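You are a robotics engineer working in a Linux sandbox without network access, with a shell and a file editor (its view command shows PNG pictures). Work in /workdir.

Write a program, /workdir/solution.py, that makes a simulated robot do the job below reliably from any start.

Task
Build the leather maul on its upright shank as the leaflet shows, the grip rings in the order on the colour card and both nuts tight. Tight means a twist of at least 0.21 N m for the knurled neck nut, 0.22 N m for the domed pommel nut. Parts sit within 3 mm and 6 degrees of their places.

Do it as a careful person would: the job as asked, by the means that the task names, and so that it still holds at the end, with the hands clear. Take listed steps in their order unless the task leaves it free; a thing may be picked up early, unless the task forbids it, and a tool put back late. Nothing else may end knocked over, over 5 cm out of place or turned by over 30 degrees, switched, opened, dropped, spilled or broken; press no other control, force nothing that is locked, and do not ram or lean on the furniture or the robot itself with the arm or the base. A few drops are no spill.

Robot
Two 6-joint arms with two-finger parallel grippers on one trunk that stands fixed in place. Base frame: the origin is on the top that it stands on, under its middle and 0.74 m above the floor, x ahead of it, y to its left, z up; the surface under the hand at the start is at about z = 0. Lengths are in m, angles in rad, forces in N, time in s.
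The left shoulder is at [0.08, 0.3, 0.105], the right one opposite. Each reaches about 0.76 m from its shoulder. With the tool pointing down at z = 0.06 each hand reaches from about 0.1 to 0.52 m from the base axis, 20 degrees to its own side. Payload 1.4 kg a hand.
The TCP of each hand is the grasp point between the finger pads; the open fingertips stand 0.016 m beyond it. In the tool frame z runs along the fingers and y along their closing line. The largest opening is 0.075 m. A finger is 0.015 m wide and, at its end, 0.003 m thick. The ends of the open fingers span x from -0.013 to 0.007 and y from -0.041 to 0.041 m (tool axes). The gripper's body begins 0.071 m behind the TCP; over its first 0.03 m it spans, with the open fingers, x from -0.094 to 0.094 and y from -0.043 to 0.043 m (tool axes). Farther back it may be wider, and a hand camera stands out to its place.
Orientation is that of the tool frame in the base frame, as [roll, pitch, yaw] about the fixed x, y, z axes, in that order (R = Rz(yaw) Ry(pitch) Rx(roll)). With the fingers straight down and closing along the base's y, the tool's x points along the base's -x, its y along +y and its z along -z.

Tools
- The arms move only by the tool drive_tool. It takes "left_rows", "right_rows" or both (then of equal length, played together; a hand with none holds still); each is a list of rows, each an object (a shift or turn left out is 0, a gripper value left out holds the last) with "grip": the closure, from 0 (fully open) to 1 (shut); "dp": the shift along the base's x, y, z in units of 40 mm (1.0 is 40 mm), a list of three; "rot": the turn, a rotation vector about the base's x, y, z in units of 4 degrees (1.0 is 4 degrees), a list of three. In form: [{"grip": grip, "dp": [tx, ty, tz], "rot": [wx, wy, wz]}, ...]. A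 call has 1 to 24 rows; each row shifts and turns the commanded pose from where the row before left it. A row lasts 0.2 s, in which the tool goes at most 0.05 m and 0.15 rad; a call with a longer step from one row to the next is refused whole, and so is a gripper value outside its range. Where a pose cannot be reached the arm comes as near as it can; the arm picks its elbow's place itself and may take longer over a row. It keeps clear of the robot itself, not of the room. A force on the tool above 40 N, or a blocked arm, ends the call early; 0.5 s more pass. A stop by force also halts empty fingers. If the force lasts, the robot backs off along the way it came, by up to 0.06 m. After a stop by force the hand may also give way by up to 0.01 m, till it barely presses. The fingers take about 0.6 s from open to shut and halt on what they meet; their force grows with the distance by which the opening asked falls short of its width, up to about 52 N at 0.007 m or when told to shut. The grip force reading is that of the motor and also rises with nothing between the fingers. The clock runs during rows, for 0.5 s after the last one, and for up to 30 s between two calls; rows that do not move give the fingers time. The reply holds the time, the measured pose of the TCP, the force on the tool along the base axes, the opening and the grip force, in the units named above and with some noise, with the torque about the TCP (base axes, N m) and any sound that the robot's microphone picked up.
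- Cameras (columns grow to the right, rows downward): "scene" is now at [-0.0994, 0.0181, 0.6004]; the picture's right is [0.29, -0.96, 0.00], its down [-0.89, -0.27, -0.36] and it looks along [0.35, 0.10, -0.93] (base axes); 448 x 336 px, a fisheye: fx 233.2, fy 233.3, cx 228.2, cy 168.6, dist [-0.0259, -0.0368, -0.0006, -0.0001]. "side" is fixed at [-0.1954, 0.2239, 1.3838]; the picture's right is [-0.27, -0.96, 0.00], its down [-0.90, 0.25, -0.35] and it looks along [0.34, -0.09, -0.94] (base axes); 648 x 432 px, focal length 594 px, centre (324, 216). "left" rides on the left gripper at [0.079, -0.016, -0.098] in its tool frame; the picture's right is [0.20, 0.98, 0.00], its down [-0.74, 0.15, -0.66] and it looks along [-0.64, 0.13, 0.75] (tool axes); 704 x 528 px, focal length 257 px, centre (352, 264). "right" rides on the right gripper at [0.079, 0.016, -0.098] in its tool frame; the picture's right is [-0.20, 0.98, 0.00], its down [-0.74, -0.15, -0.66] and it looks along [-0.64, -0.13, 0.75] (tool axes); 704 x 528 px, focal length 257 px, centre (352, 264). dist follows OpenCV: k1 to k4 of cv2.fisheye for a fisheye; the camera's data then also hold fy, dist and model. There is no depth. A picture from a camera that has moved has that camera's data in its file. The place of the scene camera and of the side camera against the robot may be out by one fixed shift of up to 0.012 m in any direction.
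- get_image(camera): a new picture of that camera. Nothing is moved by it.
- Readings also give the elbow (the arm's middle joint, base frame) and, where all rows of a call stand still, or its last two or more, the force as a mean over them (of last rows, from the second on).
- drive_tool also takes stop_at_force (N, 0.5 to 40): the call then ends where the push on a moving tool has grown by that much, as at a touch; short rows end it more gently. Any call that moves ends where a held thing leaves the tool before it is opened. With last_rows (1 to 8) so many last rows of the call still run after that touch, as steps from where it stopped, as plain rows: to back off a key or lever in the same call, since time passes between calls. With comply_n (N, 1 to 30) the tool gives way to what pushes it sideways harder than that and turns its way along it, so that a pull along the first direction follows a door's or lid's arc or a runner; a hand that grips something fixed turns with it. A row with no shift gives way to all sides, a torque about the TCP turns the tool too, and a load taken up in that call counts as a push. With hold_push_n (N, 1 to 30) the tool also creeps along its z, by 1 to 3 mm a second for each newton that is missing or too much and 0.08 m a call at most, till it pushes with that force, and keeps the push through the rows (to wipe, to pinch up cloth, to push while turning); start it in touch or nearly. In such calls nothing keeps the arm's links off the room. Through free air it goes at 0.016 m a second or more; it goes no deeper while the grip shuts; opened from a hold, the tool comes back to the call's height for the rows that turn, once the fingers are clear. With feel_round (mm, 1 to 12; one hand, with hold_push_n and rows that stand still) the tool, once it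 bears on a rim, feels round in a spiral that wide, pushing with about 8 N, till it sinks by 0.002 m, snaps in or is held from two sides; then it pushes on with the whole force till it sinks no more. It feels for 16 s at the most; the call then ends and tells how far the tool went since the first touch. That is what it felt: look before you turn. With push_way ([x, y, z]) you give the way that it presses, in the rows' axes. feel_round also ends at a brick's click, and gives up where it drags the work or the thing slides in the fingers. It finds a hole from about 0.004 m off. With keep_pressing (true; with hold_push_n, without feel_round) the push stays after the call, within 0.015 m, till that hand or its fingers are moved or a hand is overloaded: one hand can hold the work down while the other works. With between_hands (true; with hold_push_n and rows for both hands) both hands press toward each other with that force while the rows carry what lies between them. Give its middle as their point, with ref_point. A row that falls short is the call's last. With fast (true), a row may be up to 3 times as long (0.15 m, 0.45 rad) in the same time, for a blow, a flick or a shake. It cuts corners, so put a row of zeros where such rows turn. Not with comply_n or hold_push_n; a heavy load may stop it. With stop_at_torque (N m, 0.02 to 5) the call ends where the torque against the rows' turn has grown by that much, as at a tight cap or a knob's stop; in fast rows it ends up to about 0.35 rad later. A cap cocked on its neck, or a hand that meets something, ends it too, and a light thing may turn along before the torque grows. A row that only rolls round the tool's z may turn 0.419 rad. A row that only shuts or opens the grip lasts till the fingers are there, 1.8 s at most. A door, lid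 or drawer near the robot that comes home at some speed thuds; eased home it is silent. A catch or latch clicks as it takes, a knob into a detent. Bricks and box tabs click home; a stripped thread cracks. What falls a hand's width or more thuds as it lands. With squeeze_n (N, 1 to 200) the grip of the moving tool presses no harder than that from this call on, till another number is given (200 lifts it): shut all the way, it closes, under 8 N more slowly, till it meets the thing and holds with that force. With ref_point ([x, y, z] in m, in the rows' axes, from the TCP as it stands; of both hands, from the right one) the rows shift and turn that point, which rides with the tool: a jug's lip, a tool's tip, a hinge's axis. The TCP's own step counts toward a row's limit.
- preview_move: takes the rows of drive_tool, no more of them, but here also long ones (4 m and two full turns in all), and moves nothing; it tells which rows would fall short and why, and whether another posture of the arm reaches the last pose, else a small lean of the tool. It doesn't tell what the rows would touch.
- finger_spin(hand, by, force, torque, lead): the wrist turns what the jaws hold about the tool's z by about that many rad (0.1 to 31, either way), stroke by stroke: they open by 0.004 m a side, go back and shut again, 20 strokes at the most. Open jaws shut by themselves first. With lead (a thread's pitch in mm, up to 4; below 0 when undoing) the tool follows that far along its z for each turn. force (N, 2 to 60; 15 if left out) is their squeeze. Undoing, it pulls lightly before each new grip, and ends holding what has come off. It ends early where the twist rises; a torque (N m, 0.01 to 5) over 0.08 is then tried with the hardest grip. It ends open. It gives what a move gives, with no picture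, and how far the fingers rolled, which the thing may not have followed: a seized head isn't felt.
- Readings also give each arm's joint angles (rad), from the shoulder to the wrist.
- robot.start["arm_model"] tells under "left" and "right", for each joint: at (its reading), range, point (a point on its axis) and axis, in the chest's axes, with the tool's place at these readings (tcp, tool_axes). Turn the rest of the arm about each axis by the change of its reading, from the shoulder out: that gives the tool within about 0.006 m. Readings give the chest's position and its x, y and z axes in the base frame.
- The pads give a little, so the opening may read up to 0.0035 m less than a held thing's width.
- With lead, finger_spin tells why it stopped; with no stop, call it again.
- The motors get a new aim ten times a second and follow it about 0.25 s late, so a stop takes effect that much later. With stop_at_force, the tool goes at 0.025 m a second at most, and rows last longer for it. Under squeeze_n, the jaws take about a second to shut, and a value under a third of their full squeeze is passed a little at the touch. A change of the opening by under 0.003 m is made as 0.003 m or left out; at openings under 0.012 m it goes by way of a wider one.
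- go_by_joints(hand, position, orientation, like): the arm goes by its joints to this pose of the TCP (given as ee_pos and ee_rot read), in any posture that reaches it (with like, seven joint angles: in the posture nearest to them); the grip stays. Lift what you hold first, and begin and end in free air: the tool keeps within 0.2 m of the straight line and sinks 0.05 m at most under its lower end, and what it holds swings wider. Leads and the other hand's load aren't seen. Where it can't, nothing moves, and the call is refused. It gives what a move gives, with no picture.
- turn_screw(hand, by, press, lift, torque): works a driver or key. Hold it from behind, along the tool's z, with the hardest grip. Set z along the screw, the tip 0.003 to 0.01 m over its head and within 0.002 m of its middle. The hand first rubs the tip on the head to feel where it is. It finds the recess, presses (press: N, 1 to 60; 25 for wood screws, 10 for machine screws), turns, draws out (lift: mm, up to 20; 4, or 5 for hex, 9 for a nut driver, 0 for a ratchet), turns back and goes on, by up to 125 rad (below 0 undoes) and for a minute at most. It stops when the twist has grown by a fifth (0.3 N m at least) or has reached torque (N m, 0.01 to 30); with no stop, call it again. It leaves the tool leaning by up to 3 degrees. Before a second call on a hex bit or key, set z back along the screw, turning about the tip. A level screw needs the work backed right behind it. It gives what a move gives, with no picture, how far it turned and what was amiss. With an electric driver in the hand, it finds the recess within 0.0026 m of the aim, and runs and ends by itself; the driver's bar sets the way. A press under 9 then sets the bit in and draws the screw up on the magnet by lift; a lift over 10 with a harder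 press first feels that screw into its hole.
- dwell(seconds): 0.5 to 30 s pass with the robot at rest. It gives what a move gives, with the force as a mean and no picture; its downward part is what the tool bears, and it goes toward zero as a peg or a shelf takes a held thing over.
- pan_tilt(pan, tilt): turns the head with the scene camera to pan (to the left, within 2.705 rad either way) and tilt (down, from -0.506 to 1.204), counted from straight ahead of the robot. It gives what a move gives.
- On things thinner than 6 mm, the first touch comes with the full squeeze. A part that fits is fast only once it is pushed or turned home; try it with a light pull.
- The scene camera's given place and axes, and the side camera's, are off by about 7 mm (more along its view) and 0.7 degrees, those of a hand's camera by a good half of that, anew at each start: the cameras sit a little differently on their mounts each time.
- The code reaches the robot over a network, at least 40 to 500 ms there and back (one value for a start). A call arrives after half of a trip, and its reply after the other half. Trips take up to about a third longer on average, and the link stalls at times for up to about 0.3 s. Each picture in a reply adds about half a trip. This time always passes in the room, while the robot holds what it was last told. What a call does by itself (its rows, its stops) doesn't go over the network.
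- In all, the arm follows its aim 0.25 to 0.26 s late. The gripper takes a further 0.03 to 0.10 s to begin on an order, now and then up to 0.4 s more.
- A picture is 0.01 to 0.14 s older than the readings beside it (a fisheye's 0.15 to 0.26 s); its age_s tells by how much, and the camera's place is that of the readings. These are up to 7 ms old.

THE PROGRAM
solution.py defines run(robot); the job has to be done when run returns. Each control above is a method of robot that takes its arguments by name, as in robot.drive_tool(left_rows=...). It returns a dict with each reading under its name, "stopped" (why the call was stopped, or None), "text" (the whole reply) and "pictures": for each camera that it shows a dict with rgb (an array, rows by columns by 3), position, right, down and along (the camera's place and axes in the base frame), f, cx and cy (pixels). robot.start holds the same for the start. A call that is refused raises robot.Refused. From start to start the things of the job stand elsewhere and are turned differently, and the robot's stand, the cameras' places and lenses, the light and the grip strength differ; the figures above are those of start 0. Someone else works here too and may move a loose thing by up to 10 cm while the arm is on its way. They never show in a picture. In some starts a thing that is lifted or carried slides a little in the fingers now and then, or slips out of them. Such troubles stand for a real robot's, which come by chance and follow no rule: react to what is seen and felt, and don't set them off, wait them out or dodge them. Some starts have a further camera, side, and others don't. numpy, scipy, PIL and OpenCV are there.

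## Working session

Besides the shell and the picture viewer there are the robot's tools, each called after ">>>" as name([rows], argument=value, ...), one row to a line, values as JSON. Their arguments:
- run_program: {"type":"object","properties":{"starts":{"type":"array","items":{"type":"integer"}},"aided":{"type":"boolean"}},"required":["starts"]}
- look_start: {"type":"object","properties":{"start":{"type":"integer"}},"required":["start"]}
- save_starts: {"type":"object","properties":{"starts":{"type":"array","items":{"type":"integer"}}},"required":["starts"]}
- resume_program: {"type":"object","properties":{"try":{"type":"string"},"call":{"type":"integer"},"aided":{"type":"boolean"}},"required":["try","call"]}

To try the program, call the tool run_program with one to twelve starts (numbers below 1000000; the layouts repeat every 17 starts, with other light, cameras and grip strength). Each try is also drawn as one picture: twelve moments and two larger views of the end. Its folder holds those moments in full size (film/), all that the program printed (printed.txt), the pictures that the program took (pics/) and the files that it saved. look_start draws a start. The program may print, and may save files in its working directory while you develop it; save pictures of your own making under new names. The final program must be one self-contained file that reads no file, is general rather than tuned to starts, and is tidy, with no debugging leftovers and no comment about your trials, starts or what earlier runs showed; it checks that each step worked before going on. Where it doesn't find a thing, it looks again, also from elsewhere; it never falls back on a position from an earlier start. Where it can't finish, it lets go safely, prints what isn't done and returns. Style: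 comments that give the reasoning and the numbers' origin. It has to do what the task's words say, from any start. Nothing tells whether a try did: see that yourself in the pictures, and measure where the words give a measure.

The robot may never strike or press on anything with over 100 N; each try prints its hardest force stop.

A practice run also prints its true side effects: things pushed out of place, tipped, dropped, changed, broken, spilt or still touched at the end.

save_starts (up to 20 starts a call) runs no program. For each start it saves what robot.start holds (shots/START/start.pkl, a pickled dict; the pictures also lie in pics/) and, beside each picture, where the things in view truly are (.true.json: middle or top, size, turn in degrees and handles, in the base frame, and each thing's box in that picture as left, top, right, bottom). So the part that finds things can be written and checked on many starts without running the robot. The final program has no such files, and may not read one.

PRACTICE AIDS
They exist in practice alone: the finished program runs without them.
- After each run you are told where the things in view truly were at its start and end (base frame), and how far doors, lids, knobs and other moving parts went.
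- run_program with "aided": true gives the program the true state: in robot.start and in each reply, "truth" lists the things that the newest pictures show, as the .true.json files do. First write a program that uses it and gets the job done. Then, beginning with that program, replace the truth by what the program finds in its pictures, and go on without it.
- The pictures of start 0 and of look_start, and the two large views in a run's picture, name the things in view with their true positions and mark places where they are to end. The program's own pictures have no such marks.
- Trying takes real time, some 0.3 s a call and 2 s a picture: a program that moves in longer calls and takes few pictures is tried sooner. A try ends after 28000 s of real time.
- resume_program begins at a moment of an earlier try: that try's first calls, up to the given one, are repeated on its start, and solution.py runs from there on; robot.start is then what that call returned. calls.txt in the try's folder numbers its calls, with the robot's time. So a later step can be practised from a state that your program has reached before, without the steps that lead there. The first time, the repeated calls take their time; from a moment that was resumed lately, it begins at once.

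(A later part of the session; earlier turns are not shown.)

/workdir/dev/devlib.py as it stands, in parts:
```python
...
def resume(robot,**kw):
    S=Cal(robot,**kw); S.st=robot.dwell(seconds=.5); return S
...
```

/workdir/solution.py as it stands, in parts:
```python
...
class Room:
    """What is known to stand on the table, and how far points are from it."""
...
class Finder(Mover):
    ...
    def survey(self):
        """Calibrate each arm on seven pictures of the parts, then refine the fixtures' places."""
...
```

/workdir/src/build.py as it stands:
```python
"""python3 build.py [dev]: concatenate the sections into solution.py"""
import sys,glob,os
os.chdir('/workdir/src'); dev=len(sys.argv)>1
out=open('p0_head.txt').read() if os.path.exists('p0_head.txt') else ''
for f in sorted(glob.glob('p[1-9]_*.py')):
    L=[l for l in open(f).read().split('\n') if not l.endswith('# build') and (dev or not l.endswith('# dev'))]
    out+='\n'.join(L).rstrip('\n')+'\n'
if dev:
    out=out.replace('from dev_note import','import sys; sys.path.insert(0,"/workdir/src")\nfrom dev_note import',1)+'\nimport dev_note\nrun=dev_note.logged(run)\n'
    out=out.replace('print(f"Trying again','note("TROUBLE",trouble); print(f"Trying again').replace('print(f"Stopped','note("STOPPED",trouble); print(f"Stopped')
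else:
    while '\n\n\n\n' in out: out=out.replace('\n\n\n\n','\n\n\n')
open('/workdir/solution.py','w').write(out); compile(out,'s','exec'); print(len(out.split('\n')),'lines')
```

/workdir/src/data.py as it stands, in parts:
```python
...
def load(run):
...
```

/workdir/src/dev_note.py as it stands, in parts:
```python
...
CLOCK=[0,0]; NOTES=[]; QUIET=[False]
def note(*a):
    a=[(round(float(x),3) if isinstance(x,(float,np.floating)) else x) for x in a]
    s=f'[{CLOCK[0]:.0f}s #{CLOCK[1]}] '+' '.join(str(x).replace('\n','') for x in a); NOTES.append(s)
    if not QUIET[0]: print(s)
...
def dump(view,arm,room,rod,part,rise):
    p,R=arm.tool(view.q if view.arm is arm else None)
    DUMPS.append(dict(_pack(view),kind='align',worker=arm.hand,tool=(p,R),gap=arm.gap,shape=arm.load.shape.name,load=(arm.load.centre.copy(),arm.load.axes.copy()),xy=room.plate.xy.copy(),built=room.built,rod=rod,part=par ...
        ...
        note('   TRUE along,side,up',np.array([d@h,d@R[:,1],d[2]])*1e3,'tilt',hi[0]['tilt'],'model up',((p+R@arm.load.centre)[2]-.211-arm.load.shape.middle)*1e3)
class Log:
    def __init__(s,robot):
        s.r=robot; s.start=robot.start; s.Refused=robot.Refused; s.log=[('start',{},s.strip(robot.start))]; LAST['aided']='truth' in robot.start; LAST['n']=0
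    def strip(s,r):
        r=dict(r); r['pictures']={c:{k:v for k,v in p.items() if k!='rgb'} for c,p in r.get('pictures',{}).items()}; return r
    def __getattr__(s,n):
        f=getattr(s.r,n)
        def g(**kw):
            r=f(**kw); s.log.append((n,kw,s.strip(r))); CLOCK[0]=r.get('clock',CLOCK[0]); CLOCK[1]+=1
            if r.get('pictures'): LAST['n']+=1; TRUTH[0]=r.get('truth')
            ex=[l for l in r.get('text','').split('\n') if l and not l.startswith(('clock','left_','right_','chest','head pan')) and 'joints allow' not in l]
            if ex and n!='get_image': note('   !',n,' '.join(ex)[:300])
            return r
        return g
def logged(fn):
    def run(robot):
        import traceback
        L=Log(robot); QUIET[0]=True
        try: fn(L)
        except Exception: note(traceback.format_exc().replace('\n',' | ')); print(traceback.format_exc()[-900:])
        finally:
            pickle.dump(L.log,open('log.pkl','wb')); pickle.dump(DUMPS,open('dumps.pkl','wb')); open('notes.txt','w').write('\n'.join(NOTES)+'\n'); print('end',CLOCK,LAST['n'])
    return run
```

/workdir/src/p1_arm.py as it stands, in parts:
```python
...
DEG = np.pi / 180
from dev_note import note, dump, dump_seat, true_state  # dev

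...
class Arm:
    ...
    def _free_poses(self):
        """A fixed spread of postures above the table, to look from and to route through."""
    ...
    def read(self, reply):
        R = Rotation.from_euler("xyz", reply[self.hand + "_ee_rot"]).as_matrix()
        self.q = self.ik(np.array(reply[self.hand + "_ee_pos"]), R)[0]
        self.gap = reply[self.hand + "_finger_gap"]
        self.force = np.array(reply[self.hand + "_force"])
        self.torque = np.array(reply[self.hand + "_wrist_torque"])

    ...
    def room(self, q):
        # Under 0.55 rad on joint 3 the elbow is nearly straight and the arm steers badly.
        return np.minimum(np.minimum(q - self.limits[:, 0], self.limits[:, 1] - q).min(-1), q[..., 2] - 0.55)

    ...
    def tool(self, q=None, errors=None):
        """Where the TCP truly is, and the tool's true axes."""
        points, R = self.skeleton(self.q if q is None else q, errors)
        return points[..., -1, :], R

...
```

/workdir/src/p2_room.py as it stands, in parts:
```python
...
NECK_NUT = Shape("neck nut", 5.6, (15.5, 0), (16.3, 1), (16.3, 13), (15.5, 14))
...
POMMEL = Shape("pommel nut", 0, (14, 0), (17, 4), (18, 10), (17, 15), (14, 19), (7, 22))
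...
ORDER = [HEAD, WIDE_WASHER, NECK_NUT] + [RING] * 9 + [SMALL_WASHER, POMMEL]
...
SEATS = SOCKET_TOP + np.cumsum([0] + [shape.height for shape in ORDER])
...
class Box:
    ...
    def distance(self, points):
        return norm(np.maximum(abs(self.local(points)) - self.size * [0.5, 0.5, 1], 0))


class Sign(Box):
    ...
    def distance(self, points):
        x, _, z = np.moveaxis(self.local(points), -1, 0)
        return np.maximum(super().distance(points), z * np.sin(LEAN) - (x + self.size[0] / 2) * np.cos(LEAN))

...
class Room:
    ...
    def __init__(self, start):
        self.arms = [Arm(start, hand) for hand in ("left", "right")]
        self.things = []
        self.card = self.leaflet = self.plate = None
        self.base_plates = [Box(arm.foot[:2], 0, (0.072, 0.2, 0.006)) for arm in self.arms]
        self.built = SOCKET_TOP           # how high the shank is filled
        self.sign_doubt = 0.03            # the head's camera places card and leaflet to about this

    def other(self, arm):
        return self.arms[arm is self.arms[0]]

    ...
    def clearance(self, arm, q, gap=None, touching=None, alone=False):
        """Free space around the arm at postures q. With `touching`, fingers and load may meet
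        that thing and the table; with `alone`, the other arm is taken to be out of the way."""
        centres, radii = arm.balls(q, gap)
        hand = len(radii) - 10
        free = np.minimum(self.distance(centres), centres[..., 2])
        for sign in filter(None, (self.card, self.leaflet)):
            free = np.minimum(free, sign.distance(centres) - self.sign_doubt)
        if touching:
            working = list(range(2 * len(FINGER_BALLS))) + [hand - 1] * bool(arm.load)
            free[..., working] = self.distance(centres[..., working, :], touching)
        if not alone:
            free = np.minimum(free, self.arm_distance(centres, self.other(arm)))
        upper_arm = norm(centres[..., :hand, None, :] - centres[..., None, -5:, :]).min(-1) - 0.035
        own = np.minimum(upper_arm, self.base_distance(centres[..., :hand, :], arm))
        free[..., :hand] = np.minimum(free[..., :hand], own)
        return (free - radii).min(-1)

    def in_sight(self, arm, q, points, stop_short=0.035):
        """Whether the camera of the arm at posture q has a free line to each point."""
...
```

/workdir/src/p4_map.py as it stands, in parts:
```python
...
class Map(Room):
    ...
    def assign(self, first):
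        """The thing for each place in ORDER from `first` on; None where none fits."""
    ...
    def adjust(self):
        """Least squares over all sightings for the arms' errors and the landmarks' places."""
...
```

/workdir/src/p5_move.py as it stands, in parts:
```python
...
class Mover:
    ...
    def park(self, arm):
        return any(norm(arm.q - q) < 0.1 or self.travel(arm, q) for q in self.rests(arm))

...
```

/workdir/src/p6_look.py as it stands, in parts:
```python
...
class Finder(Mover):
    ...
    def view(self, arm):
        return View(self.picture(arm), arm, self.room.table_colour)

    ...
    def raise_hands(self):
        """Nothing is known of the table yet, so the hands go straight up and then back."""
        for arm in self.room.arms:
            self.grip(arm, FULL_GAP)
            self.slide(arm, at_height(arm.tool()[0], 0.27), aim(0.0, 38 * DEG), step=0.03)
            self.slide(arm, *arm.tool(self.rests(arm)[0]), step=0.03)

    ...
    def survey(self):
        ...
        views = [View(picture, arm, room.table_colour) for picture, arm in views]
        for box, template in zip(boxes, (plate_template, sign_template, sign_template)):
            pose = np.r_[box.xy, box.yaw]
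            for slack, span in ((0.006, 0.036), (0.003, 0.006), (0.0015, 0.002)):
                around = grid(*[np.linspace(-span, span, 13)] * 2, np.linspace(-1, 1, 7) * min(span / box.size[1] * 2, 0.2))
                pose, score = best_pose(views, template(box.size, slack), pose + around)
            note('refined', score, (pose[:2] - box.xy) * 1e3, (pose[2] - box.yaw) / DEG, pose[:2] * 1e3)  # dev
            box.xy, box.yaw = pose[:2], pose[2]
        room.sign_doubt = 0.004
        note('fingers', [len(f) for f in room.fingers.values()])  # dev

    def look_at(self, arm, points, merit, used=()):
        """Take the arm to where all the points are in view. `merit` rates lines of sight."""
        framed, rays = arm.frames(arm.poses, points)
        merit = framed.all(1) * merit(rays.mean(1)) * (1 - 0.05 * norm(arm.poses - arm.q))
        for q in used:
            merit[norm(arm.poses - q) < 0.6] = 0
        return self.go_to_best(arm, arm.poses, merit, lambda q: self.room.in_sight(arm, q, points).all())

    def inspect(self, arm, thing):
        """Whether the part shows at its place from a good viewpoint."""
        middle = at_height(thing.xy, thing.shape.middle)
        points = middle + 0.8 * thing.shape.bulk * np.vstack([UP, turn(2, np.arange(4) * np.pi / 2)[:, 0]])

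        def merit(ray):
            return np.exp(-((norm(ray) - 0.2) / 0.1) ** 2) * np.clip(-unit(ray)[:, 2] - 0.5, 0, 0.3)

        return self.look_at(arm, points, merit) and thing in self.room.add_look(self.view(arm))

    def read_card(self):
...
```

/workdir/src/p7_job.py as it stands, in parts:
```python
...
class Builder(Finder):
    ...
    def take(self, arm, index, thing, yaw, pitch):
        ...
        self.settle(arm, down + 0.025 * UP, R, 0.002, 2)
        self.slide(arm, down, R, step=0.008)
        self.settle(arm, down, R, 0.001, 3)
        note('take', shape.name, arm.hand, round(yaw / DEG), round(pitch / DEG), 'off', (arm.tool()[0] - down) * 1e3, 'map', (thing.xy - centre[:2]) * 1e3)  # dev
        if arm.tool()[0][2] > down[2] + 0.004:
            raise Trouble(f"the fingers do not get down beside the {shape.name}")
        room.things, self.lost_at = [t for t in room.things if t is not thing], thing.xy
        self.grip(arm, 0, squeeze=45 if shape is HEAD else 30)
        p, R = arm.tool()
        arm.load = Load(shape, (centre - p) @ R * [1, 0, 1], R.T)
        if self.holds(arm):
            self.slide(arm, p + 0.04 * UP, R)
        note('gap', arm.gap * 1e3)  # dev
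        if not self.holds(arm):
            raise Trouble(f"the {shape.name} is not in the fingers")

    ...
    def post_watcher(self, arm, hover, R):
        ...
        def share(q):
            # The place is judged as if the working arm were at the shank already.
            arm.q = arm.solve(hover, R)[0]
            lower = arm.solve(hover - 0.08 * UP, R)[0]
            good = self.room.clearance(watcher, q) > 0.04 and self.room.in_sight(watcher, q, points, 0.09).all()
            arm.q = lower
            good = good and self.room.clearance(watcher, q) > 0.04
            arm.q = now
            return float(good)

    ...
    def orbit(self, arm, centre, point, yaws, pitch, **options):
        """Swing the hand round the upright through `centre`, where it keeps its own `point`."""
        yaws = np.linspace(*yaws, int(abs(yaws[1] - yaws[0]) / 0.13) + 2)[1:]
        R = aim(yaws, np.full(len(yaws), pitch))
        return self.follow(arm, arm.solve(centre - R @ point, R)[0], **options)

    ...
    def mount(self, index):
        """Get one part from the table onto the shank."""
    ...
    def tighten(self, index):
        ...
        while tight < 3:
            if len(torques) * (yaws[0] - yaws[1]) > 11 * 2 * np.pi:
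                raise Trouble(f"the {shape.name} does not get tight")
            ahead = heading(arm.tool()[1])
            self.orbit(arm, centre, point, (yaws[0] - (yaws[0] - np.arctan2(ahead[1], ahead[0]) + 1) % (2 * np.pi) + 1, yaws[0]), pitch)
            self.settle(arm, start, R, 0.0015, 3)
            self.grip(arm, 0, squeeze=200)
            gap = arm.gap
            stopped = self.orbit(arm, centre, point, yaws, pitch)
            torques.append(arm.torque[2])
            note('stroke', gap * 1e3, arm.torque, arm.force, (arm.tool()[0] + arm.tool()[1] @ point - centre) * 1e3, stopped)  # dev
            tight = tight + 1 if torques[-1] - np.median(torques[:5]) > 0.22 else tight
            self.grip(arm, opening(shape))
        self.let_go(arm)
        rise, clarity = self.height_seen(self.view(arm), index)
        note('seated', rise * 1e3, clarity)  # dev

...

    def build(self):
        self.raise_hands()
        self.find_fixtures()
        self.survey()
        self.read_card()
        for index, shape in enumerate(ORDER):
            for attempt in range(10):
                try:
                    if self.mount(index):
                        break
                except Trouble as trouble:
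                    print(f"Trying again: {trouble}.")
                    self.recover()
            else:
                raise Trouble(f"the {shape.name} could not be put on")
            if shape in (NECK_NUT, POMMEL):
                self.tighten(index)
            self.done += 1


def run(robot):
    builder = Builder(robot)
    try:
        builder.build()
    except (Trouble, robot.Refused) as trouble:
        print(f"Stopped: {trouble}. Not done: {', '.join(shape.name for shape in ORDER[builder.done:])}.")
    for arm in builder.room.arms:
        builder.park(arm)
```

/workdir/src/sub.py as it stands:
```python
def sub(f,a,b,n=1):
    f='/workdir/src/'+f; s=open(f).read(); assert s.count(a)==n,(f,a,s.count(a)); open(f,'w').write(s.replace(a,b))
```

View /workdir/view/a.png

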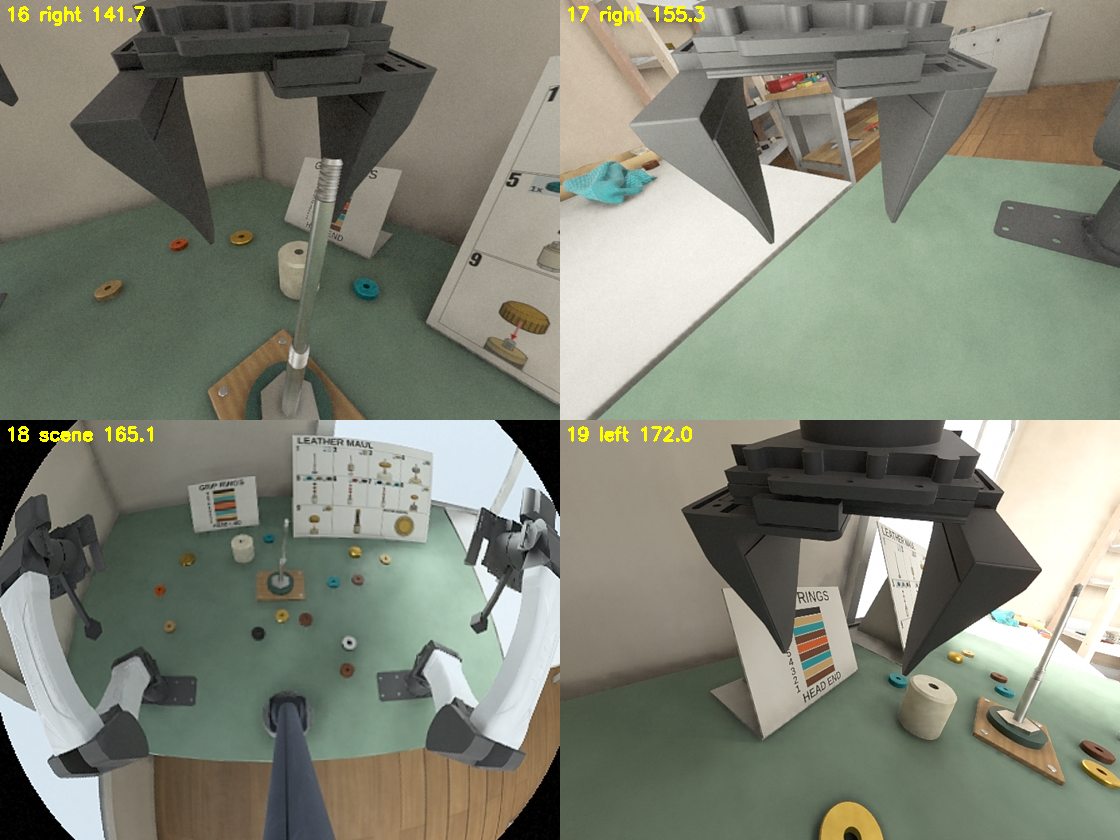

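```bash
cd /workdir/src; export OMP_NUM_THREADS=1; python3 - <<'E'
from sub import sub
sub('p2_room.py','''        self.sign_doubt = 0.03            # the head's camera places card and leaflet to about this
''','''        # Until the survey is done, the head's camera and each arm can be 25 mm out.
        self.doubt = 0.04
''')
sub('p2_room.py','''        free = np.minimum(self.distance(centres), centres[..., 2])
        for sign in filter(None, (self.card, self.leaflet)):
            free = np.minimum(free, sign.distance(centres) - self.sign_doubt)
''','''        free = np.minimum(self.distance(centres) - self.doubt, centres[..., 2])
''')
sub('p6_look.py','room.sign_doubt = 0.004','room.doubt = 0.0')
sub('p6_look.py','''    def look_at(self, arm, points, merit, used=()):
        """Take the arm to where all the points are in view. `merit` rates lines of sight."""''','''    def look_at(self, arm, points, merit, used=(), depth=0.035):
        """Take the arm to where all the points are in view, which lie at most `depth` inside
        what is looked at. `merit` rates lines of sight."""''')
sub('p6_look.py','self.room.in_sight(arm, q, points).all())','self.room.in_sight(arm, q, points, depth).all())')
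sub('p6_look.py','return self.look_at(arm, points, merit) and','return self.look_at(arm, points, merit, depth=2 * thing.shape.bulk) and')
sub('p7_job.py','''        self.read_card()
''','''        self.read_card()
        if all(self.room.assign(0)):
            self.room.things = [thing for thing in self.room.things if thing.sightings]
        self.room.adjust()
''')
E
python3 build.py dev
```

```text
1683 lines
```

>>> run_program(starts=[3], aided=true)

```text
start 3: the program ran to its end; ended at 1616 s after 766 calls; force stops 0; side effects: none; picture: runs/020_start3/film.png
truly, at the start (base frame, m): maul head middle [0.437, 0.109, 0.03], turned -86.0 degrees; wide brass washer middle [0.434, 0.273, 0.004], turned 121.0 degrees; leather grip ring middle [0.345, -0.192, 0.005], turned -80.0 degrees; leather grip ring middle [0.219, 0.285, 0.005], turned -69.0 degrees; leather grip ring middle [0.336, -0.126, 0.005], turned -22.0 degrees; leather grip ring middle [0.229, -0.048, 0.005], turned -139.0 degrees; leather grip ring middle [0.331, 0.337, 0.005], turned 38.0 degrees; leather grip ring middle [0.101, -0.133, 0.005], turned -145.0 degrees; leather grip ring middle [0.496, 0.04, 0.005], turned 71.0 degrees; leather grip ring middle [0.418, -0.286, 0.005], turned -34.0 degrees; leather grip ring middle [0.196, 0.063, 0.005], turned 82.0 degrees; small brass washer middle [0.241, 0.007, 0.004], turned 3.0 degrees; knurled neck nut middle [0.164, -0.143, 0.007], turned -163.0 degrees; domed pommel nut middle [0.439, -0.199, 0.011], turned 19.0 degrees; leaflet middle [0.599, -0.24, 0.133], turned -90.0 degrees; colour card middle [0.603, 0.175, 0.068], turned -85.0 degrees
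truly, at the end (base frame, m): maul head middle [0.33, 0.009, 0.05], turned -124.0 degrees; wide brass washer middle [0.33, 0.009, 0.084], turned -14.0 degrees; leather grip ring middle [0.33, 0.009, 0.137], turned -71.0 degrees; leather grip ring middle [0.33, 0.01, 0.177], turned -143.0 degrees; leather grip ring middle [0.33, 0.01, 0.127], turned -16.0 degrees; leather grip ring middle [0.33, 0.01, 0.107], turned -118.0 degrees; leather grip ring middle [0.33, 0.01, 0.147], turned -21.0 degrees; leather grip ring middle [0.33, 0.01, 0.157], turned -108.0 degrees; leather grip ring middle [0.33, 0.01, 0.167], turned 49.0 degrees; leather grip ring middle [0.33, 0.011, 0.117], turned 8.0 degrees; leather grip ring middle [0.33, 0.01, 0.186], turned 89.0 degrees; small brass washer middle [0.33, 0.01, 0.195], turned -20.0 degrees; knurled neck nut middle [0.33, 0.01, 0.095], turned -175.0 degrees; domed pommel nut middle [0.33, 0.01, 0.21], turned 29.0 degrees; maul shank middle [0.33, 0.01, 0.11], turned -91.0 degrees
Trying again: the pommel nut is no longer where it was.
end [1615.6, 766] 91
```

```bash
cd /workdir; cut -c1-170 runs/020_start3/notes.txt | sed -n '21,$p' | grep -v assign | head -150
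```

```text
[116s #46] plan 0 head [0.45 0.11] 1.0 left
[134s #56] take head left -26 55 off [-0.54  0.26 -0.09] map [ 0.15 -0.14]
[138s #58] gap 54.5
[153s #65]    part [1.25 1.5 ] 0.0 0.61
[153s #65]    rod right 0.2 0.494 range 0.191
[153s #66]    rod left -2.6 0.509 range 0.137
[153s #66] align [0.44 2.66 0.  ]
[161s #71] aimed [0.18 0.93 5.79]
[161s #72]    TRUE along,side,up [-1.44  1.4   7.  ] tilt 0 model up 5.771
[166s #73] sunk 14.077 [  0.46  -0.31 -14.08] [ 1.4 -1.1 -1.3]
[180s #79] let down 185.722 189.0 [-0.1 -0.6 -1.3]
[184s #82] seated 1.5 0.639
[184s #82] plan 1 wide washer [0.44 0.27] 1.0 left
[200s #91] take wide washer left -4 30 off [0.51 0.51 2.48] map [-1.27 -3.53]
[204s #93] gap 44.6
[216s #99]    part [-0.25  2.5 ] 0.0 0.886
[216s #99]    rod right 1.8 0.61 range 0.229
[216s #100]    rod left 1.2 0.234 range 0.134
[216s #100] align [ 0.68 -2.58  0.  ]
[221s #103] aimed [ 0.38 -0.22  5.85]
[221s #104]    TRUE along,side,up [ 0.   -0.02  7.  ] tilt 1 model up 5.85
[226s #105] sunk 15.841 [  1.27  -0.86 -15.84] [ 0.9 -1.  -1.5]
[231s #107] let down 75.011 78.829 [ 0.2 -0.6 -0.8]
[234s #110] seated 0.0 0.865
[234s #110] plan 2 neck nut [ 0.17 -0.14] 0.945 left
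[256s #121] take neck nut left -55 30 off [-0.03  0.18 -0.16] map [-0.15 -0.22]
[260s #123] gap 32.0
[272s #128]    part [-3.5 -1. ] 0.0 0.64
[272s #128]    rod right -2.6 0.42 range 0.236
[272s #129]    rod left 0.8 0.201 range 0.135
[272s #129] align [ 0.01 -1.59  0.  ]
[281s #134] aimed [-0.02 -0.24  6.27]
[281s #135]    TRUE along,side,up [ 3.55 -0.64  5.  ] tilt 0 model up 6.243
[285s #136] sunk 11.598 [ -0.8   0.7 -11.6] [ 0.6 -1.4 -1. ]
[291s #139] let down 79.449 78.829 [-0.1 -0.2  1.4]
[295s #142] seated 11.5 0.646
[295s #142] tighten left 55.0 [   8.93 -101.07]
[313s #149] stroke 31.7 [-0.08 -0.07  0.1 ] [-2.5  1.6  0. ] [-0.17 -0.29 -0.78] None
[327s #155] stroke 32.0 [ 0.02 -0.01  0.07] [-0.5 -1.8 -0.2] [ 0.29  1.01 -0.66] None
[338s #159] stroke 31.7 [-0.13  0.04  0.05] [-1.4 -0.8  0.1] [-0.82 -0.7  -0.47] None
[352s #165] stroke 32.0 [0.   0.07 0.05] [-1.7  1.6  1. ] [-0.59  0.3  -0.14] None
[364s #169] stroke 31.7 [-0.06 -0.01  0.03] [-1.5  1.   0.2] [-0.47 -0.75  0.58] None
[377s #174] stroke 31.7 [-0.07  0.07  0.08] [-1.5 -0.5 -1. ] [ 0.04  0.34 -0.56] None
[390s #179] stroke 32.0 [-0.08 -0.03  0.11] [-1.2  0.9  0.6] [-0.31 -0.67 -0.8 ] None
[403s #184] stroke 31.7 [-0.08  0.    0.02] [-1.2  0.5 -0.7] [-0.5   0.41 -0.25] None
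[416s #189] stroke 32.0 [0.03 0.15 0.04] [-1.   0.6 -0.1] [-1.13  0.13 -0.38] None
[428s #193] stroke 31.7 [-0.06  0.05  0.03] [-1.4  0.8  0.5] [-0.64 -0.93  0.03] None
[440s #198] stroke 32.0 [-0.06  0.01  0.06] [-1.2  0.1  0. ] [-0.59 -0.41  0.17] None
[452s #202] stroke 31.7 [-0.01 -0.04  0.04] [-1.2  1.5  1.1] [0.11 0.57 0.92] None
[464s #207] stroke 31.7 [-0.08  0.06  0.01] [-1.5  0.7 -0.4] [-0.71  0.36 -0.05] None
[478s #213] stroke 31.7 [0.01 0.08 0.05] [-0.3  0.3 -0.4] [-0.57  1.02 -0.07] None
[490s #217] stroke 31.7 [-0.1   0.06  0.06] [-0.9 -0.8 -0.2] [-0.38 -0.39 -0.66] None
[503s #222] stroke 32.0 [ 0.   -0.07  0.  ] [0.  1.6 1.6] [-1.11 -0.1  -0.28] None
[515s #226] stroke 31.7 [-0.08 -0.07  0.06] [-2.1  0.5  0.4] [ 0.03 -0.4  -0.76] None
[527s #230] stroke 32.0 [-0.06  0.01  0.01] [-1.4  0.9  0.1] [-0.62 -0.12 -0.65] None
[540s #235] stroke 31.7 [-0.05  0.07  0.03] [-0.4  0.   0.9] [-0.63  0.09 -0.52] None
[551s #239] stroke 31.4 [ 0.03 -0.06  0.36] [-2.5 -0.4  0.8] [0.26 0.35 0.64] None
[564s #244] stroke 32.0 [ 0.02 -0.09  0.34] [-3.2 -0.7  0.9] [ 0.01 -1.65  0.9 ] None
[577s #249] stroke 32.0 [ 0.02 -0.05  0.38] [-1.2 -1.3  0.1] [ 0.14 -1.04  0.79] None
[582s #253] seated 0.0 0.814
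[582s #253] plan 3 ring [ 0.24 -0.05] 0.982 left
[598s #262] take ring left -70 30 off [ 0.14 -0.91  0.3 ] map [ 0.05 -0.28]
[602s #264] gap 30.7
[616s #271]    part [2.  1.5] 0.0 0.864
[616s #271]    rod right 1.8 0.632 range 0.227
[616s #272]    rod left 1.0 0.225 range 0.134
[616s #272] align [-0.99 -0.23  0.  ]
[625s #277] aimed [-0.73  0.71  6.59]
[625s #278]    TRUE along,side,up [-0.7  -0.69  6.  ] tilt 1 model up 6.595
[629s #279] sunk 10.812 [  0.41   1.08 -10.81] [ 0.6 -0.1  0.3]
[636s #282] let down 78.257 78.829 [ 1.3 -0.6  0.4]
[639s #285] seated -0.5 0.85
[639s #285] plan 4 ring [ 0.43 -0.29] 0.92 right
[657s #295] take ring right 2 35 off [-0.55  0.75  2.83] map [0.04 0.08]
[661s #297] gap 30.7
[671s #302]    part [-4.   0.5] 0.0 0.93
[671s #302]    rod left -0.2 0.373 range 0.24
[671s #303]    rod right 0.6 0.257 range 0.128
[671s #303] align [-2.45 -2.37  0.  ]
[680s #308] aimed [-0.21 -0.24  7.07]
[680s #309]    TRUE along,side,up [0.07 1.42 7.  ] tilt 1 model up 7.078
[684s #310] sunk 14.286 [  0.64  -0.67 -14.29] [-0.3  0.6  0.7]
[690s #313] let down 83.02 83.454 [ 0.8  0.8 -0.7]
[694s #316] seated 0.0 0.748
[694s #316] plan 5 ring [ 0.34 -0.13] 1.0 left
[717s #326] take ring left -56 30 off [-0.15  0.67 -0.12] map [-1.84 -2.48]
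[720s #328] gap 30.4
[737s #335]    part [-0.75  1.5 ] 0.0 0.931
[737s #335]    rod right -2.8 0.689 range 0.279
[737s #336]    rod left 0.0 0.196 range 0.134
[737s #336] align [-2.6   0.13  0.  ]
[741s #338] aimed [-0.27 -0.49  6.04]
[741s #339]    TRUE along,side,up [ 0.72 -0.68  5.  ] tilt 0 model up 6.037
[746s #340] sunk 12.305 [ -0.89   0.21 -12.31] [ 1.4 -0.9  0.7]
[752s #343] let down 78.572 78.829 [0.3 0.3 0.1]
[756s #346] seated 0.0 0.894
[756s #346] plan 6 ring [ 0.35 -0.19] 0.92 left
[780s #357] take ring left -59 35 off [ 0.24 -0.01  0.63] map [ 0.08 -0.45]
[784s #359] gap 30.7
[789s #360]    ! drive_tool right hand out of reach, approached as far as the arm can: row 18 (row 18: the arm would meet the other arm; short by 0.017 m and 0.105 rad)
[802s #368]    part [ 0.5 -3. ] 0.0 0.887
[802s #368]    rod right 0.4 0.379 range 0.324
[802s #369]    rod left 0.8 0.369 range 0.134
[802s #369] align [-0.61  0.95  0.  ]
[810s #373] aimed [0.04 0.21 5.9 ]
[810s #374]    TRUE along,side,up [ 0.72 -0.68  5.  ] tilt 1 model up 5.889
[814s #375] sunk 8.365 [ 0.4   0.53 -8.36] [-0.3 -0.4 -0.3]
[820s #378] let down 77.127 77.0 [ 0.1 -0.3  0.5]
[824s #381] seated 0.0 0.872
[824s #381] plan 7 ring [0.34 0.34] 1.0 left
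[842s #391] take ring left 8 30 off [ 0.63 -0.28  1.46] map [-1.74 -1.22]
[846s #393] gap 30.4
[861s #399]    part [0.25 2.5 ] 0.0 0.918
[861s #399]    rod right 0.8 0.581 range 0.228
[861s #400]    rod left -1.6 0.226 range 0.133
[861s #400] align [1.36 0.35 0.  ]
[869s #405] aimed [-0.1   0.04  6.46]
[869s #406]    TRUE along,side,up [ 0.   -0.03  8.  ] tilt 0 model up 6.465
[874s #407] sunk 7.883 [ 0.42  0.79 -7.88] [ 0.  -0.2  1. ]
[878s #409] let down 67.222 67.0 [0.2 0.9 0.5]
[882s #412] seated -1.0 0.897
[882s #412] plan 8 ring [ 0.11 -0.13] 0.982 left
[899s #420] take ring left -90 30 off [-0.06 -0.24  0.72] map [-0.11  0.36]
[903s #422] gap 30.4
[917s #428]    part [-2.   1.5] 0.0 0.915
[917s #428]    rod right -3.0 0.453 range 0.236
[917s #429]    rod left 0.0 0.195 range 0.135
[917s #429] align [-2.21  1.14  0.  ]
[923s #432] aimed [-0.5   0.19  6.16]
[923s #433]    TRUE along,side,up [-0.69 -0.73  6.  ] tilt 0 model up 6.19
[927s #434] sunk 10.786 [ -0.51   0.78 -10.79] [ 2.5 -2.8  1.4]
[931s #436] let down 57.784 57.0 [ 0.6 -0.2  1.2]
[935s #439] seated -0.5 0.872
[935s #439] plan 9 ring [0.5  0.04] 1.0 left
[952s #448] take ring left -30 30 off [-0.2   0.71  0.43] map [-0.44 -1.96]
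[956s #450] gap 30.4
[970s #457]    part [2.75 1.5 ] 0.0 0.896
[970s #457]    rod right 1.6 0.543 range 0.226
[970s #458]    rod left -0.4 0.274 range 0.134
[970s #458] align [-0.51  1.36  0.  ]
[979s #463] aimed [-0.28  0.29  6.59]
[979s #464]    TRUE along,side,up [-0.69 -0.71  7.  ] tilt 0 model up 6.598
[983s #465] sunk 10.784 [  0.95  -0.14 -10.78] [ 0.5 -0.7  0.6]
[987s #467] let down 46.999 47.0 [ 0.8 -0.7  0. ]
[990s #470] seated -11.0 0.934
[990s #470] plan 10 ring [0.23 0.29] 0.927 left
[1003s #476]    ! drive_tool left hand out of reach, approached as far as the arm can: row 4 (row 4: the arm would meet the robot's body; short by 0.005 m and 0.0 rad)
[1004s #477]    ! drive_tool left hand out of reach, approached as far as the arm can: row 1 (row 1: the arm would meet the robot's body; short by 0.004 m and 0.0 rad)
[1005s #478]    ! drive_tool left hand out of reach, approached as far as the arm can: row 1 (row 1: the arm would meet the robot's body; short by 0.004 m and 0.0 rad)
[1007s #479]    ! drive_tool left hand out of reach, approached as far as the arm can: row 1 (row 1: the arm would meet the robot's body; short by 0.003 m and 0.0 rad)
```

View /workdir/runs/020_start3/film.png

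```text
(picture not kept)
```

```bash
cd /workdir; cut -c1-150 runs/020_start3/notes.txt | sed -n '21,$p' | grep -v assign | tail -n +151 | grep -v ' rod \| part \|aimed'
```

```text
[1007s #479] take ring left 23 30 off [-0.9   0.61  3.67] map [0.15 0.08]
[1010s #481] gap 31.0
[1021s #488] align [-0.32  0.77  0.  ]
[1025s #491]    TRUE along,side,up [0.   0.01 5.  ] tilt 0 model up 5.713
[1030s #492] sunk 9.662 [-0.61  0.63 -9.66] [ 0.1 -1.5  0.4]
[1032s #493] let down 38.949 37.0 [ 1.1 -0.1 -0.4]
[1036s #496] seated -0.5 0.858
[1036s #496] plan 11 ring [0.2  0.06] 1.0 left
[1051s #505] take ring left -59 30 off [-0.31 -0.37  0.85] map [0.13 0.22]
[1055s #507] gap 30.7
[1062s #512] align [-1.28 -0.07  0.  ]
[1070s #518]    TRUE along,side,up [ 0.   -0.01  6.  ] tilt 0 model up 6.028
[1075s #519] sunk 12.314 [  0.91   0.57 -12.31] [ 1.1 -0.8  0.8]
[1076s #520] let down 24.231 27.0 [-0.4 -0.2  0.8]
[1080s #523] seated -2.0 0.926
[1080s #523] plan 12 small washer [0.25 0.01] 0.927 left
[1098s #533] take small washer left -29 30 off [-0.31  0.21  1.06] map [0.06 0.09]
[1102s #535] gap 30.4
[1110s #541] align [-3.28  1.98  0.  ]
[1115s #544]    TRUE along,side,up [ 0.   -0.01  5.  ] tilt 0 model up 5.91
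[1119s #545] sunk 12.293 [ -0.87  -1.07 -12.29] [ 0.7 -0.3  0.2]
[1120s #546] let down 16.178 17.0 [ 0.2 -0.6  0. ]
[1125s #549] seated -10.5 0.861
[1125s #549] plan 13 pommel nut [ 0.45 -0.18] 0.92 right
[1134s #554] TROUBLE the pommel nut is no longer where it was
[1138s #556] plan 13 pommel nut [ 0.45 -0.2 ] 0.92 right
[1157s #568] take pommel nut right 15 35 off [2.27 0.99 2.64] map [ 0.27 -1.28]
[1161s #570] gap 35.3
[1178s #580] align [-2.77  0.67  0.  ]
[1186s #586]    TRUE along,side,up [-0.13  0.99  4.  ] tilt 1 model up 5.274
[1190s #587] sunk 3.448 [-0.09 -0.28 -3.45] [ 2.  -0.4  2.1]
[1197s #590]    ! drive_tool right hand out of reach, approached as far as the arm can: row 4 (row 4: the arm would meet the other arm; short by 0.007
[1197s #591] seated 6.0 0.907
[1197s #591] tighten left 55.0 [   9.05 -100.95]
[1221s #599] stroke 35.0 [0.08 0.02 0.07] [-0.1 -0.5  0. ] [-1.28 -1.11  0.02] None
[1234s #604] stroke 35.0 [-0.07  0.02  0.05] [-0.7  0.7  0.1] [-1.21 -1.11 -0.1 ] None
[1248s #610] stroke 34.7 [ 0.03 -0.02  0.02] [-1.7  2.2  0.6] [-1.23 -0.37 -1.34] None
[1261s #615] stroke 35.0 [-0.08 -0.03  0.02] [-0.2 -0.2 -0.1] [-0.42 -0.94 -0.65] None
[1274s #620] stroke 35.0 [-0.04  0.04  0.05] [-1.4 -0.3  0.1] [-1.62 -1.41  0.2 ] None
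[1287s #625] stroke 35.0 [-0.07  0.14  0.  ] [ 0.3 -0.1  0.6] [-2.97 -2.7   0.48] None
[1300s #630] stroke 34.7 [-0.11 -0.07  0.03] [-3.5  0.8  0.5] [-1.17 -1.17 -1.57] None
[1314s #636] stroke 35.0 [-0.01 -0.14  0.01] [-3.   0.1 -0.7] [-0.55 -1.11 -1.1 ] None
[1328s #642] stroke 35.0 [-0.09 -0.07  0.03] [-0.5 -1.4 -0.3] [-1.05 -0.55 -1.6 ] None
[1343s #648] stroke 34.7 [-0.04 -0.09  0.04] [-1.  -0.6 -0.2] [-0.54 -1.02 -1.63] None
[1358s #654] stroke 35.0 [-0.06  0.01  0.01] [-1.4  0.2  0.7] [-1.3  -0.6  -1.17] None
[1372s #660] stroke 34.7 [-0.02 -0.07  0.02] [ 0.1 -0.4  0.2] [-1.05 -0.63 -0.71] None
[1384s #664] stroke 35.0 [-0.05  0.05  0.02] [-1.1 -0.8 -0.3] [-1.44 -1.03 -0.07] None
[1396s #669] stroke 35.0 [-0.07 -0.1   0.05] [-1.4  0.  -0.6] [-0.84 -1.24  0.  ] None
[1409s #674] stroke 35.0 [-0.11 -0.05  0.06] [-2.4  0.4  0.4] [-1.1  -0.29 -0.49] None
[1421s #678] stroke 34.7 [-0.1  -0.05  0.06] [-3.5  0.3 -0.6] [-1.38 -1.84  0.21] None
[1434s #683] stroke 34.7 [-0.12 -0.02  0.01] [-3.6  0.9  0.5] [-1.14 -1.04 -0.58] None
[1447s #688] stroke 34.7 [ 0.   -0.02  0.03] [ 0.7 -0.8  1. ] [-1.09 -2.41  0.93] None
[1460s #693] stroke 34.7 [-0.02 -0.11  0.05] [-1.  -0.1 -0.1] [-0.38 -0.74 -0.2 ] None
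[1474s #698] stroke 35.0 [ 0.07 -0.03  0.36] [-0.1  0.1  0.5] [0.54 1.74 0.98] None
[1486s #704]    ! drive_tool stopped in row 9 (left hand): the held thing left the tool; the commanded pose is now the measured one
[1486s #704] stroke 34.7 [-0.08  0.02  0.05] [-0.6 -0.1  0.1] [ 5.91 -6.49 12.71] stopped in row 9 (left hand): the held thing left the tool; the comm
[1496s #709]    ! drive_tool stopped in row 6 (left hand): the held thing left the tool; the commanded pose is now the measured one
[1496s #709] stroke 34.7 [-0.01 -0.01  0.02] [ 1.1 -0.3 -0.2] [ 6.13 -7.61 16.09] stopped in row 6 (left hand): the held thing left the tool; the comm
[1507s #714]    ! drive_tool stopped in row 12 (left hand): the held thing left the tool; the commanded pose is now the measured one
[1507s #714] stroke 34.7 [-0.04  0.    0.05] [-0.3  0.  -0.2] [ 2.34 -7.13 13.45] stopped in row 12 (left hand): the held thing left the tool; the com
[1517s #719]    ! drive_tool stopped in row 9 (left hand): the held thing left the tool; the commanded pose is now the measured one
[1517s #719] stroke 34.7 [ 0.   -0.02  0.02] [-0.7  0.3  1.1] [ 4.48 -7.29 12.84] stopped in row 9 (left hand): the held thing left the tool; the comm
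[1529s #724] stroke 34.7 [ 0.   -0.03  0.4 ] [-1.5  0.1  0.3] [0.17 2.   0.33] None
[1540s #729]    ! drive_tool stopped in row 6 (left hand): the held thing left the tool; the commanded pose is now the measured one
[1540s #729] stroke 34.7 [-0.04 -0.02  0.02] [-0.2  0.2  0.2] [ 7.49 -7.5  15.39] stopped in row 6 (left hand): the held thing left the tool; the comm
[1550s #734]    ! drive_tool stopped in row 9 (left hand): the held thing left the tool; the commanded pose is now the measured one
[1550s #734] stroke 35.0 [-0.09 -0.06  0.01] [ 0.7 -1.4  1. ] [ 5.18 -7.5  12.48] stopped in row 9 (left hand): the held thing left the tool; the comm
[1560s #739]    ! drive_tool stopped in row 6 (left hand): the held thing left the tool; the commanded pose is now the measured one
[1560s #739] stroke 34.7 [-0.02  0.   -0.01] [ 0.8  1.3 -0.5] [ 5.31 -5.89 13.38] stopped in row 6 (left hand): the held thing left the tool; the comm
[1569s #744]    ! drive_tool stopped in row 6 (left hand): the held thing left the tool; the commanded pose is now the measured one
[1569s #744] stroke 34.7 [0.04 0.02 0.06] [ 0.3 -1.   1.9] [ 4.35 -6.26 13.78] stopped in row 6 (left hand): the held thing left the tool; the command
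[1580s #749]    ! drive_tool stopped in row 13 (left hand): the held thing left the tool; the commanded pose is now the measured one
[1580s #749] stroke 35.0 [-0.01  0.02  0.03] [-1.   0.1  0.8] [ 3.06 -8.03 13.18] stopped in row 13 (left hand): the held thing left the tool; the com
[1589s #754]    ! drive_tool stopped in row 6 (left hand): the held thing left the tool; the commanded pose is now the measured one
[1589s #754] stroke 34.7 [-0.01  0.02  0.01] [ 1.9 -1.1  2.2] [ 6.26 -5.43 12.79] stopped in row 6 (left hand): the held thing left the tool; the comm
[1600s #759] stroke 34.7 [ 0.09 -0.05  0.46] [-2.6 -0.7  0.5] [ 0.85  2.09 -0.62] None
[1606s #763] seated -1.0 0.948
```

```bash
cd /workdir
cd src; python3 build.py; cp ../solution.py ../dev/final_v0.py; python3 build.py dev
```

```text
1654 lines
1683 lines
```

```bash
cd /workdir/src; export OMP_NUM_THREADS=1; python3 - <<'E'
from sub import sub
sub('dev_note.py','''def logged(fn):
    def run(robot):
        import traceback
        L=Log(robot); QUIET[0]=True
        try: fn(L)
''','''import copyreg,os
G={}
class P(pickle.Pickler):
    def persistent_id(s,o):
        if isinstance(o,Log): return 'robot'
        if type(o).__name__=='Shape':
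            return [k for k,v in G.items() if v is o][0]
        if isinstance(o,type) and G.get(o.__name__) is o and o.__name__!='Rotation': return o.__name__
    def reducer_override(s,o):
        if not isinstance(o,type) and G.get(type(o).__name__) is type(o): return (blank,(type(o),),o.__dict__)
        return NotImplemented
def blank(c): return object.__new__(c)
class U(pickle.Unpickler):
    def persistent_load(s,k): return G[k]
def checkpoint(b,tag=''):
    poses=[a.poses for a in b.room.arms]
    for a in b.room.arms: a.poses=None
    with open(f'ck_{CLOCK[1]}.pkl','wb') as f: P(f).dump(b)
    for a,p in zip(b.room.arms,poses): a.poses=p
    note('checkpoint',tag)
def restore(path,g,robot=None):
    G.update(g); G['robot']=robot
    b=U(open(path,'rb')).load()
    for a in b.room.arms: a.poses=a._free_poses()
    CLOCK[1]=int(path.split('_')[-1][:-4])
    return b
def logged(fn,g):
    def run(robot):
        import traceback,time
        L=Log(robot); QUIET[0]=True; G.update(g); t0=time.time()
        try:
            if 'arm_model' in robot.start and not robot.start.get('clock'): fn(L)
            else:
                g['note']=note; exec(open('/workdir/src/resume.py').read(),dict(g,robot=L,restore=lambda p:restore('/workdir/runs/'+p,g,L),LAST=LAST))
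''')
sub('dev_note.py',"print('end',CLOCK,LAST['n'])","print('end',CLOCK,LAST['n'],round(time.time()-t0))")
sub('build.py','dev_note.logged(run)','dev_note.logged(run,globals())')
sub('p1_arm.py','import note, dump,','import note, checkpoint, dump,')
sub('p7_job.py','''    def build(self):
        self.raise_hands()''','''    def prepare(self):
        self.raise_hands()''')
sub('p7_job.py','''        self.room.adjust()
        for index, shape in enumerate(ORDER):
            for attempt in range(10):
                try:
                    if self.mount(index):
                        break
''','''        self.room.adjust()

    def build(self):
        for index, shape in list(enumerate(ORDER))[self.done:]:
            for attempt in range(10):
                checkpoint(self, index)  # dev
                try:
                    if self.room.built > SEATS[index] or self.mount(index):
                        break
''')
sub('p7_job.py','''            if shape in (NECK_NUT, POMMEL):
''','''            if shape in (NECK_NUT, POMMEL):
                checkpoint(self, 'tighten')  # dev
''')
sub('p7_job.py','''        builder.build()
''','''        builder.prepare()
        builder.build()
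''')
sub('p7_job.py','''            stopped = self.orbit(arm, centre, point, yaws, pitch)
''','''            checkpoint(self, 'stroke') if len(torques) == 17 else 0  # dev
            stopped = self.orbit(arm, centre, point, yaws, pitch, stop_at_torque=0.3)
''')
sub('p7_job.py','''            tight = tight + 1 if torques[-1] - np.median(torques[:5]) > 0.22 else tight
''','''            true_nut(self, arm, shape)  # dev
            tight = tight + 1 if stopped else 0
''')
sub('p1_arm.py','true_state  # dev','true_state, true_nut  # dev')
sub('dev_note.py','class Log:','''def true_nut(b,arm,shape):
    T=[t for t in b.robot.log[-1][2].get('truth') or [] if shape.name.split()[0] in t['name'] or 'shank' in t['name']]
    if T: note('   TRUE nut',[(t['centre'][2],t['yaw'],t['tilt']) for t in T])
class Log:''')
sub('p7_job.py','''            p, R = arm.tool()
            self.orbit(arm, p + R''','''            self.park(self.room.other(arm))
            p, R = arm.tool()
            self.orbit(arm, p + R''')
sub('p7_job.py','''self.room.clearance(watcher, q) > 0.04''','''self.room.clearance(watcher, q) > 0.05''',2)
E
python3 build.py dev
```

```text
1691 lines
```

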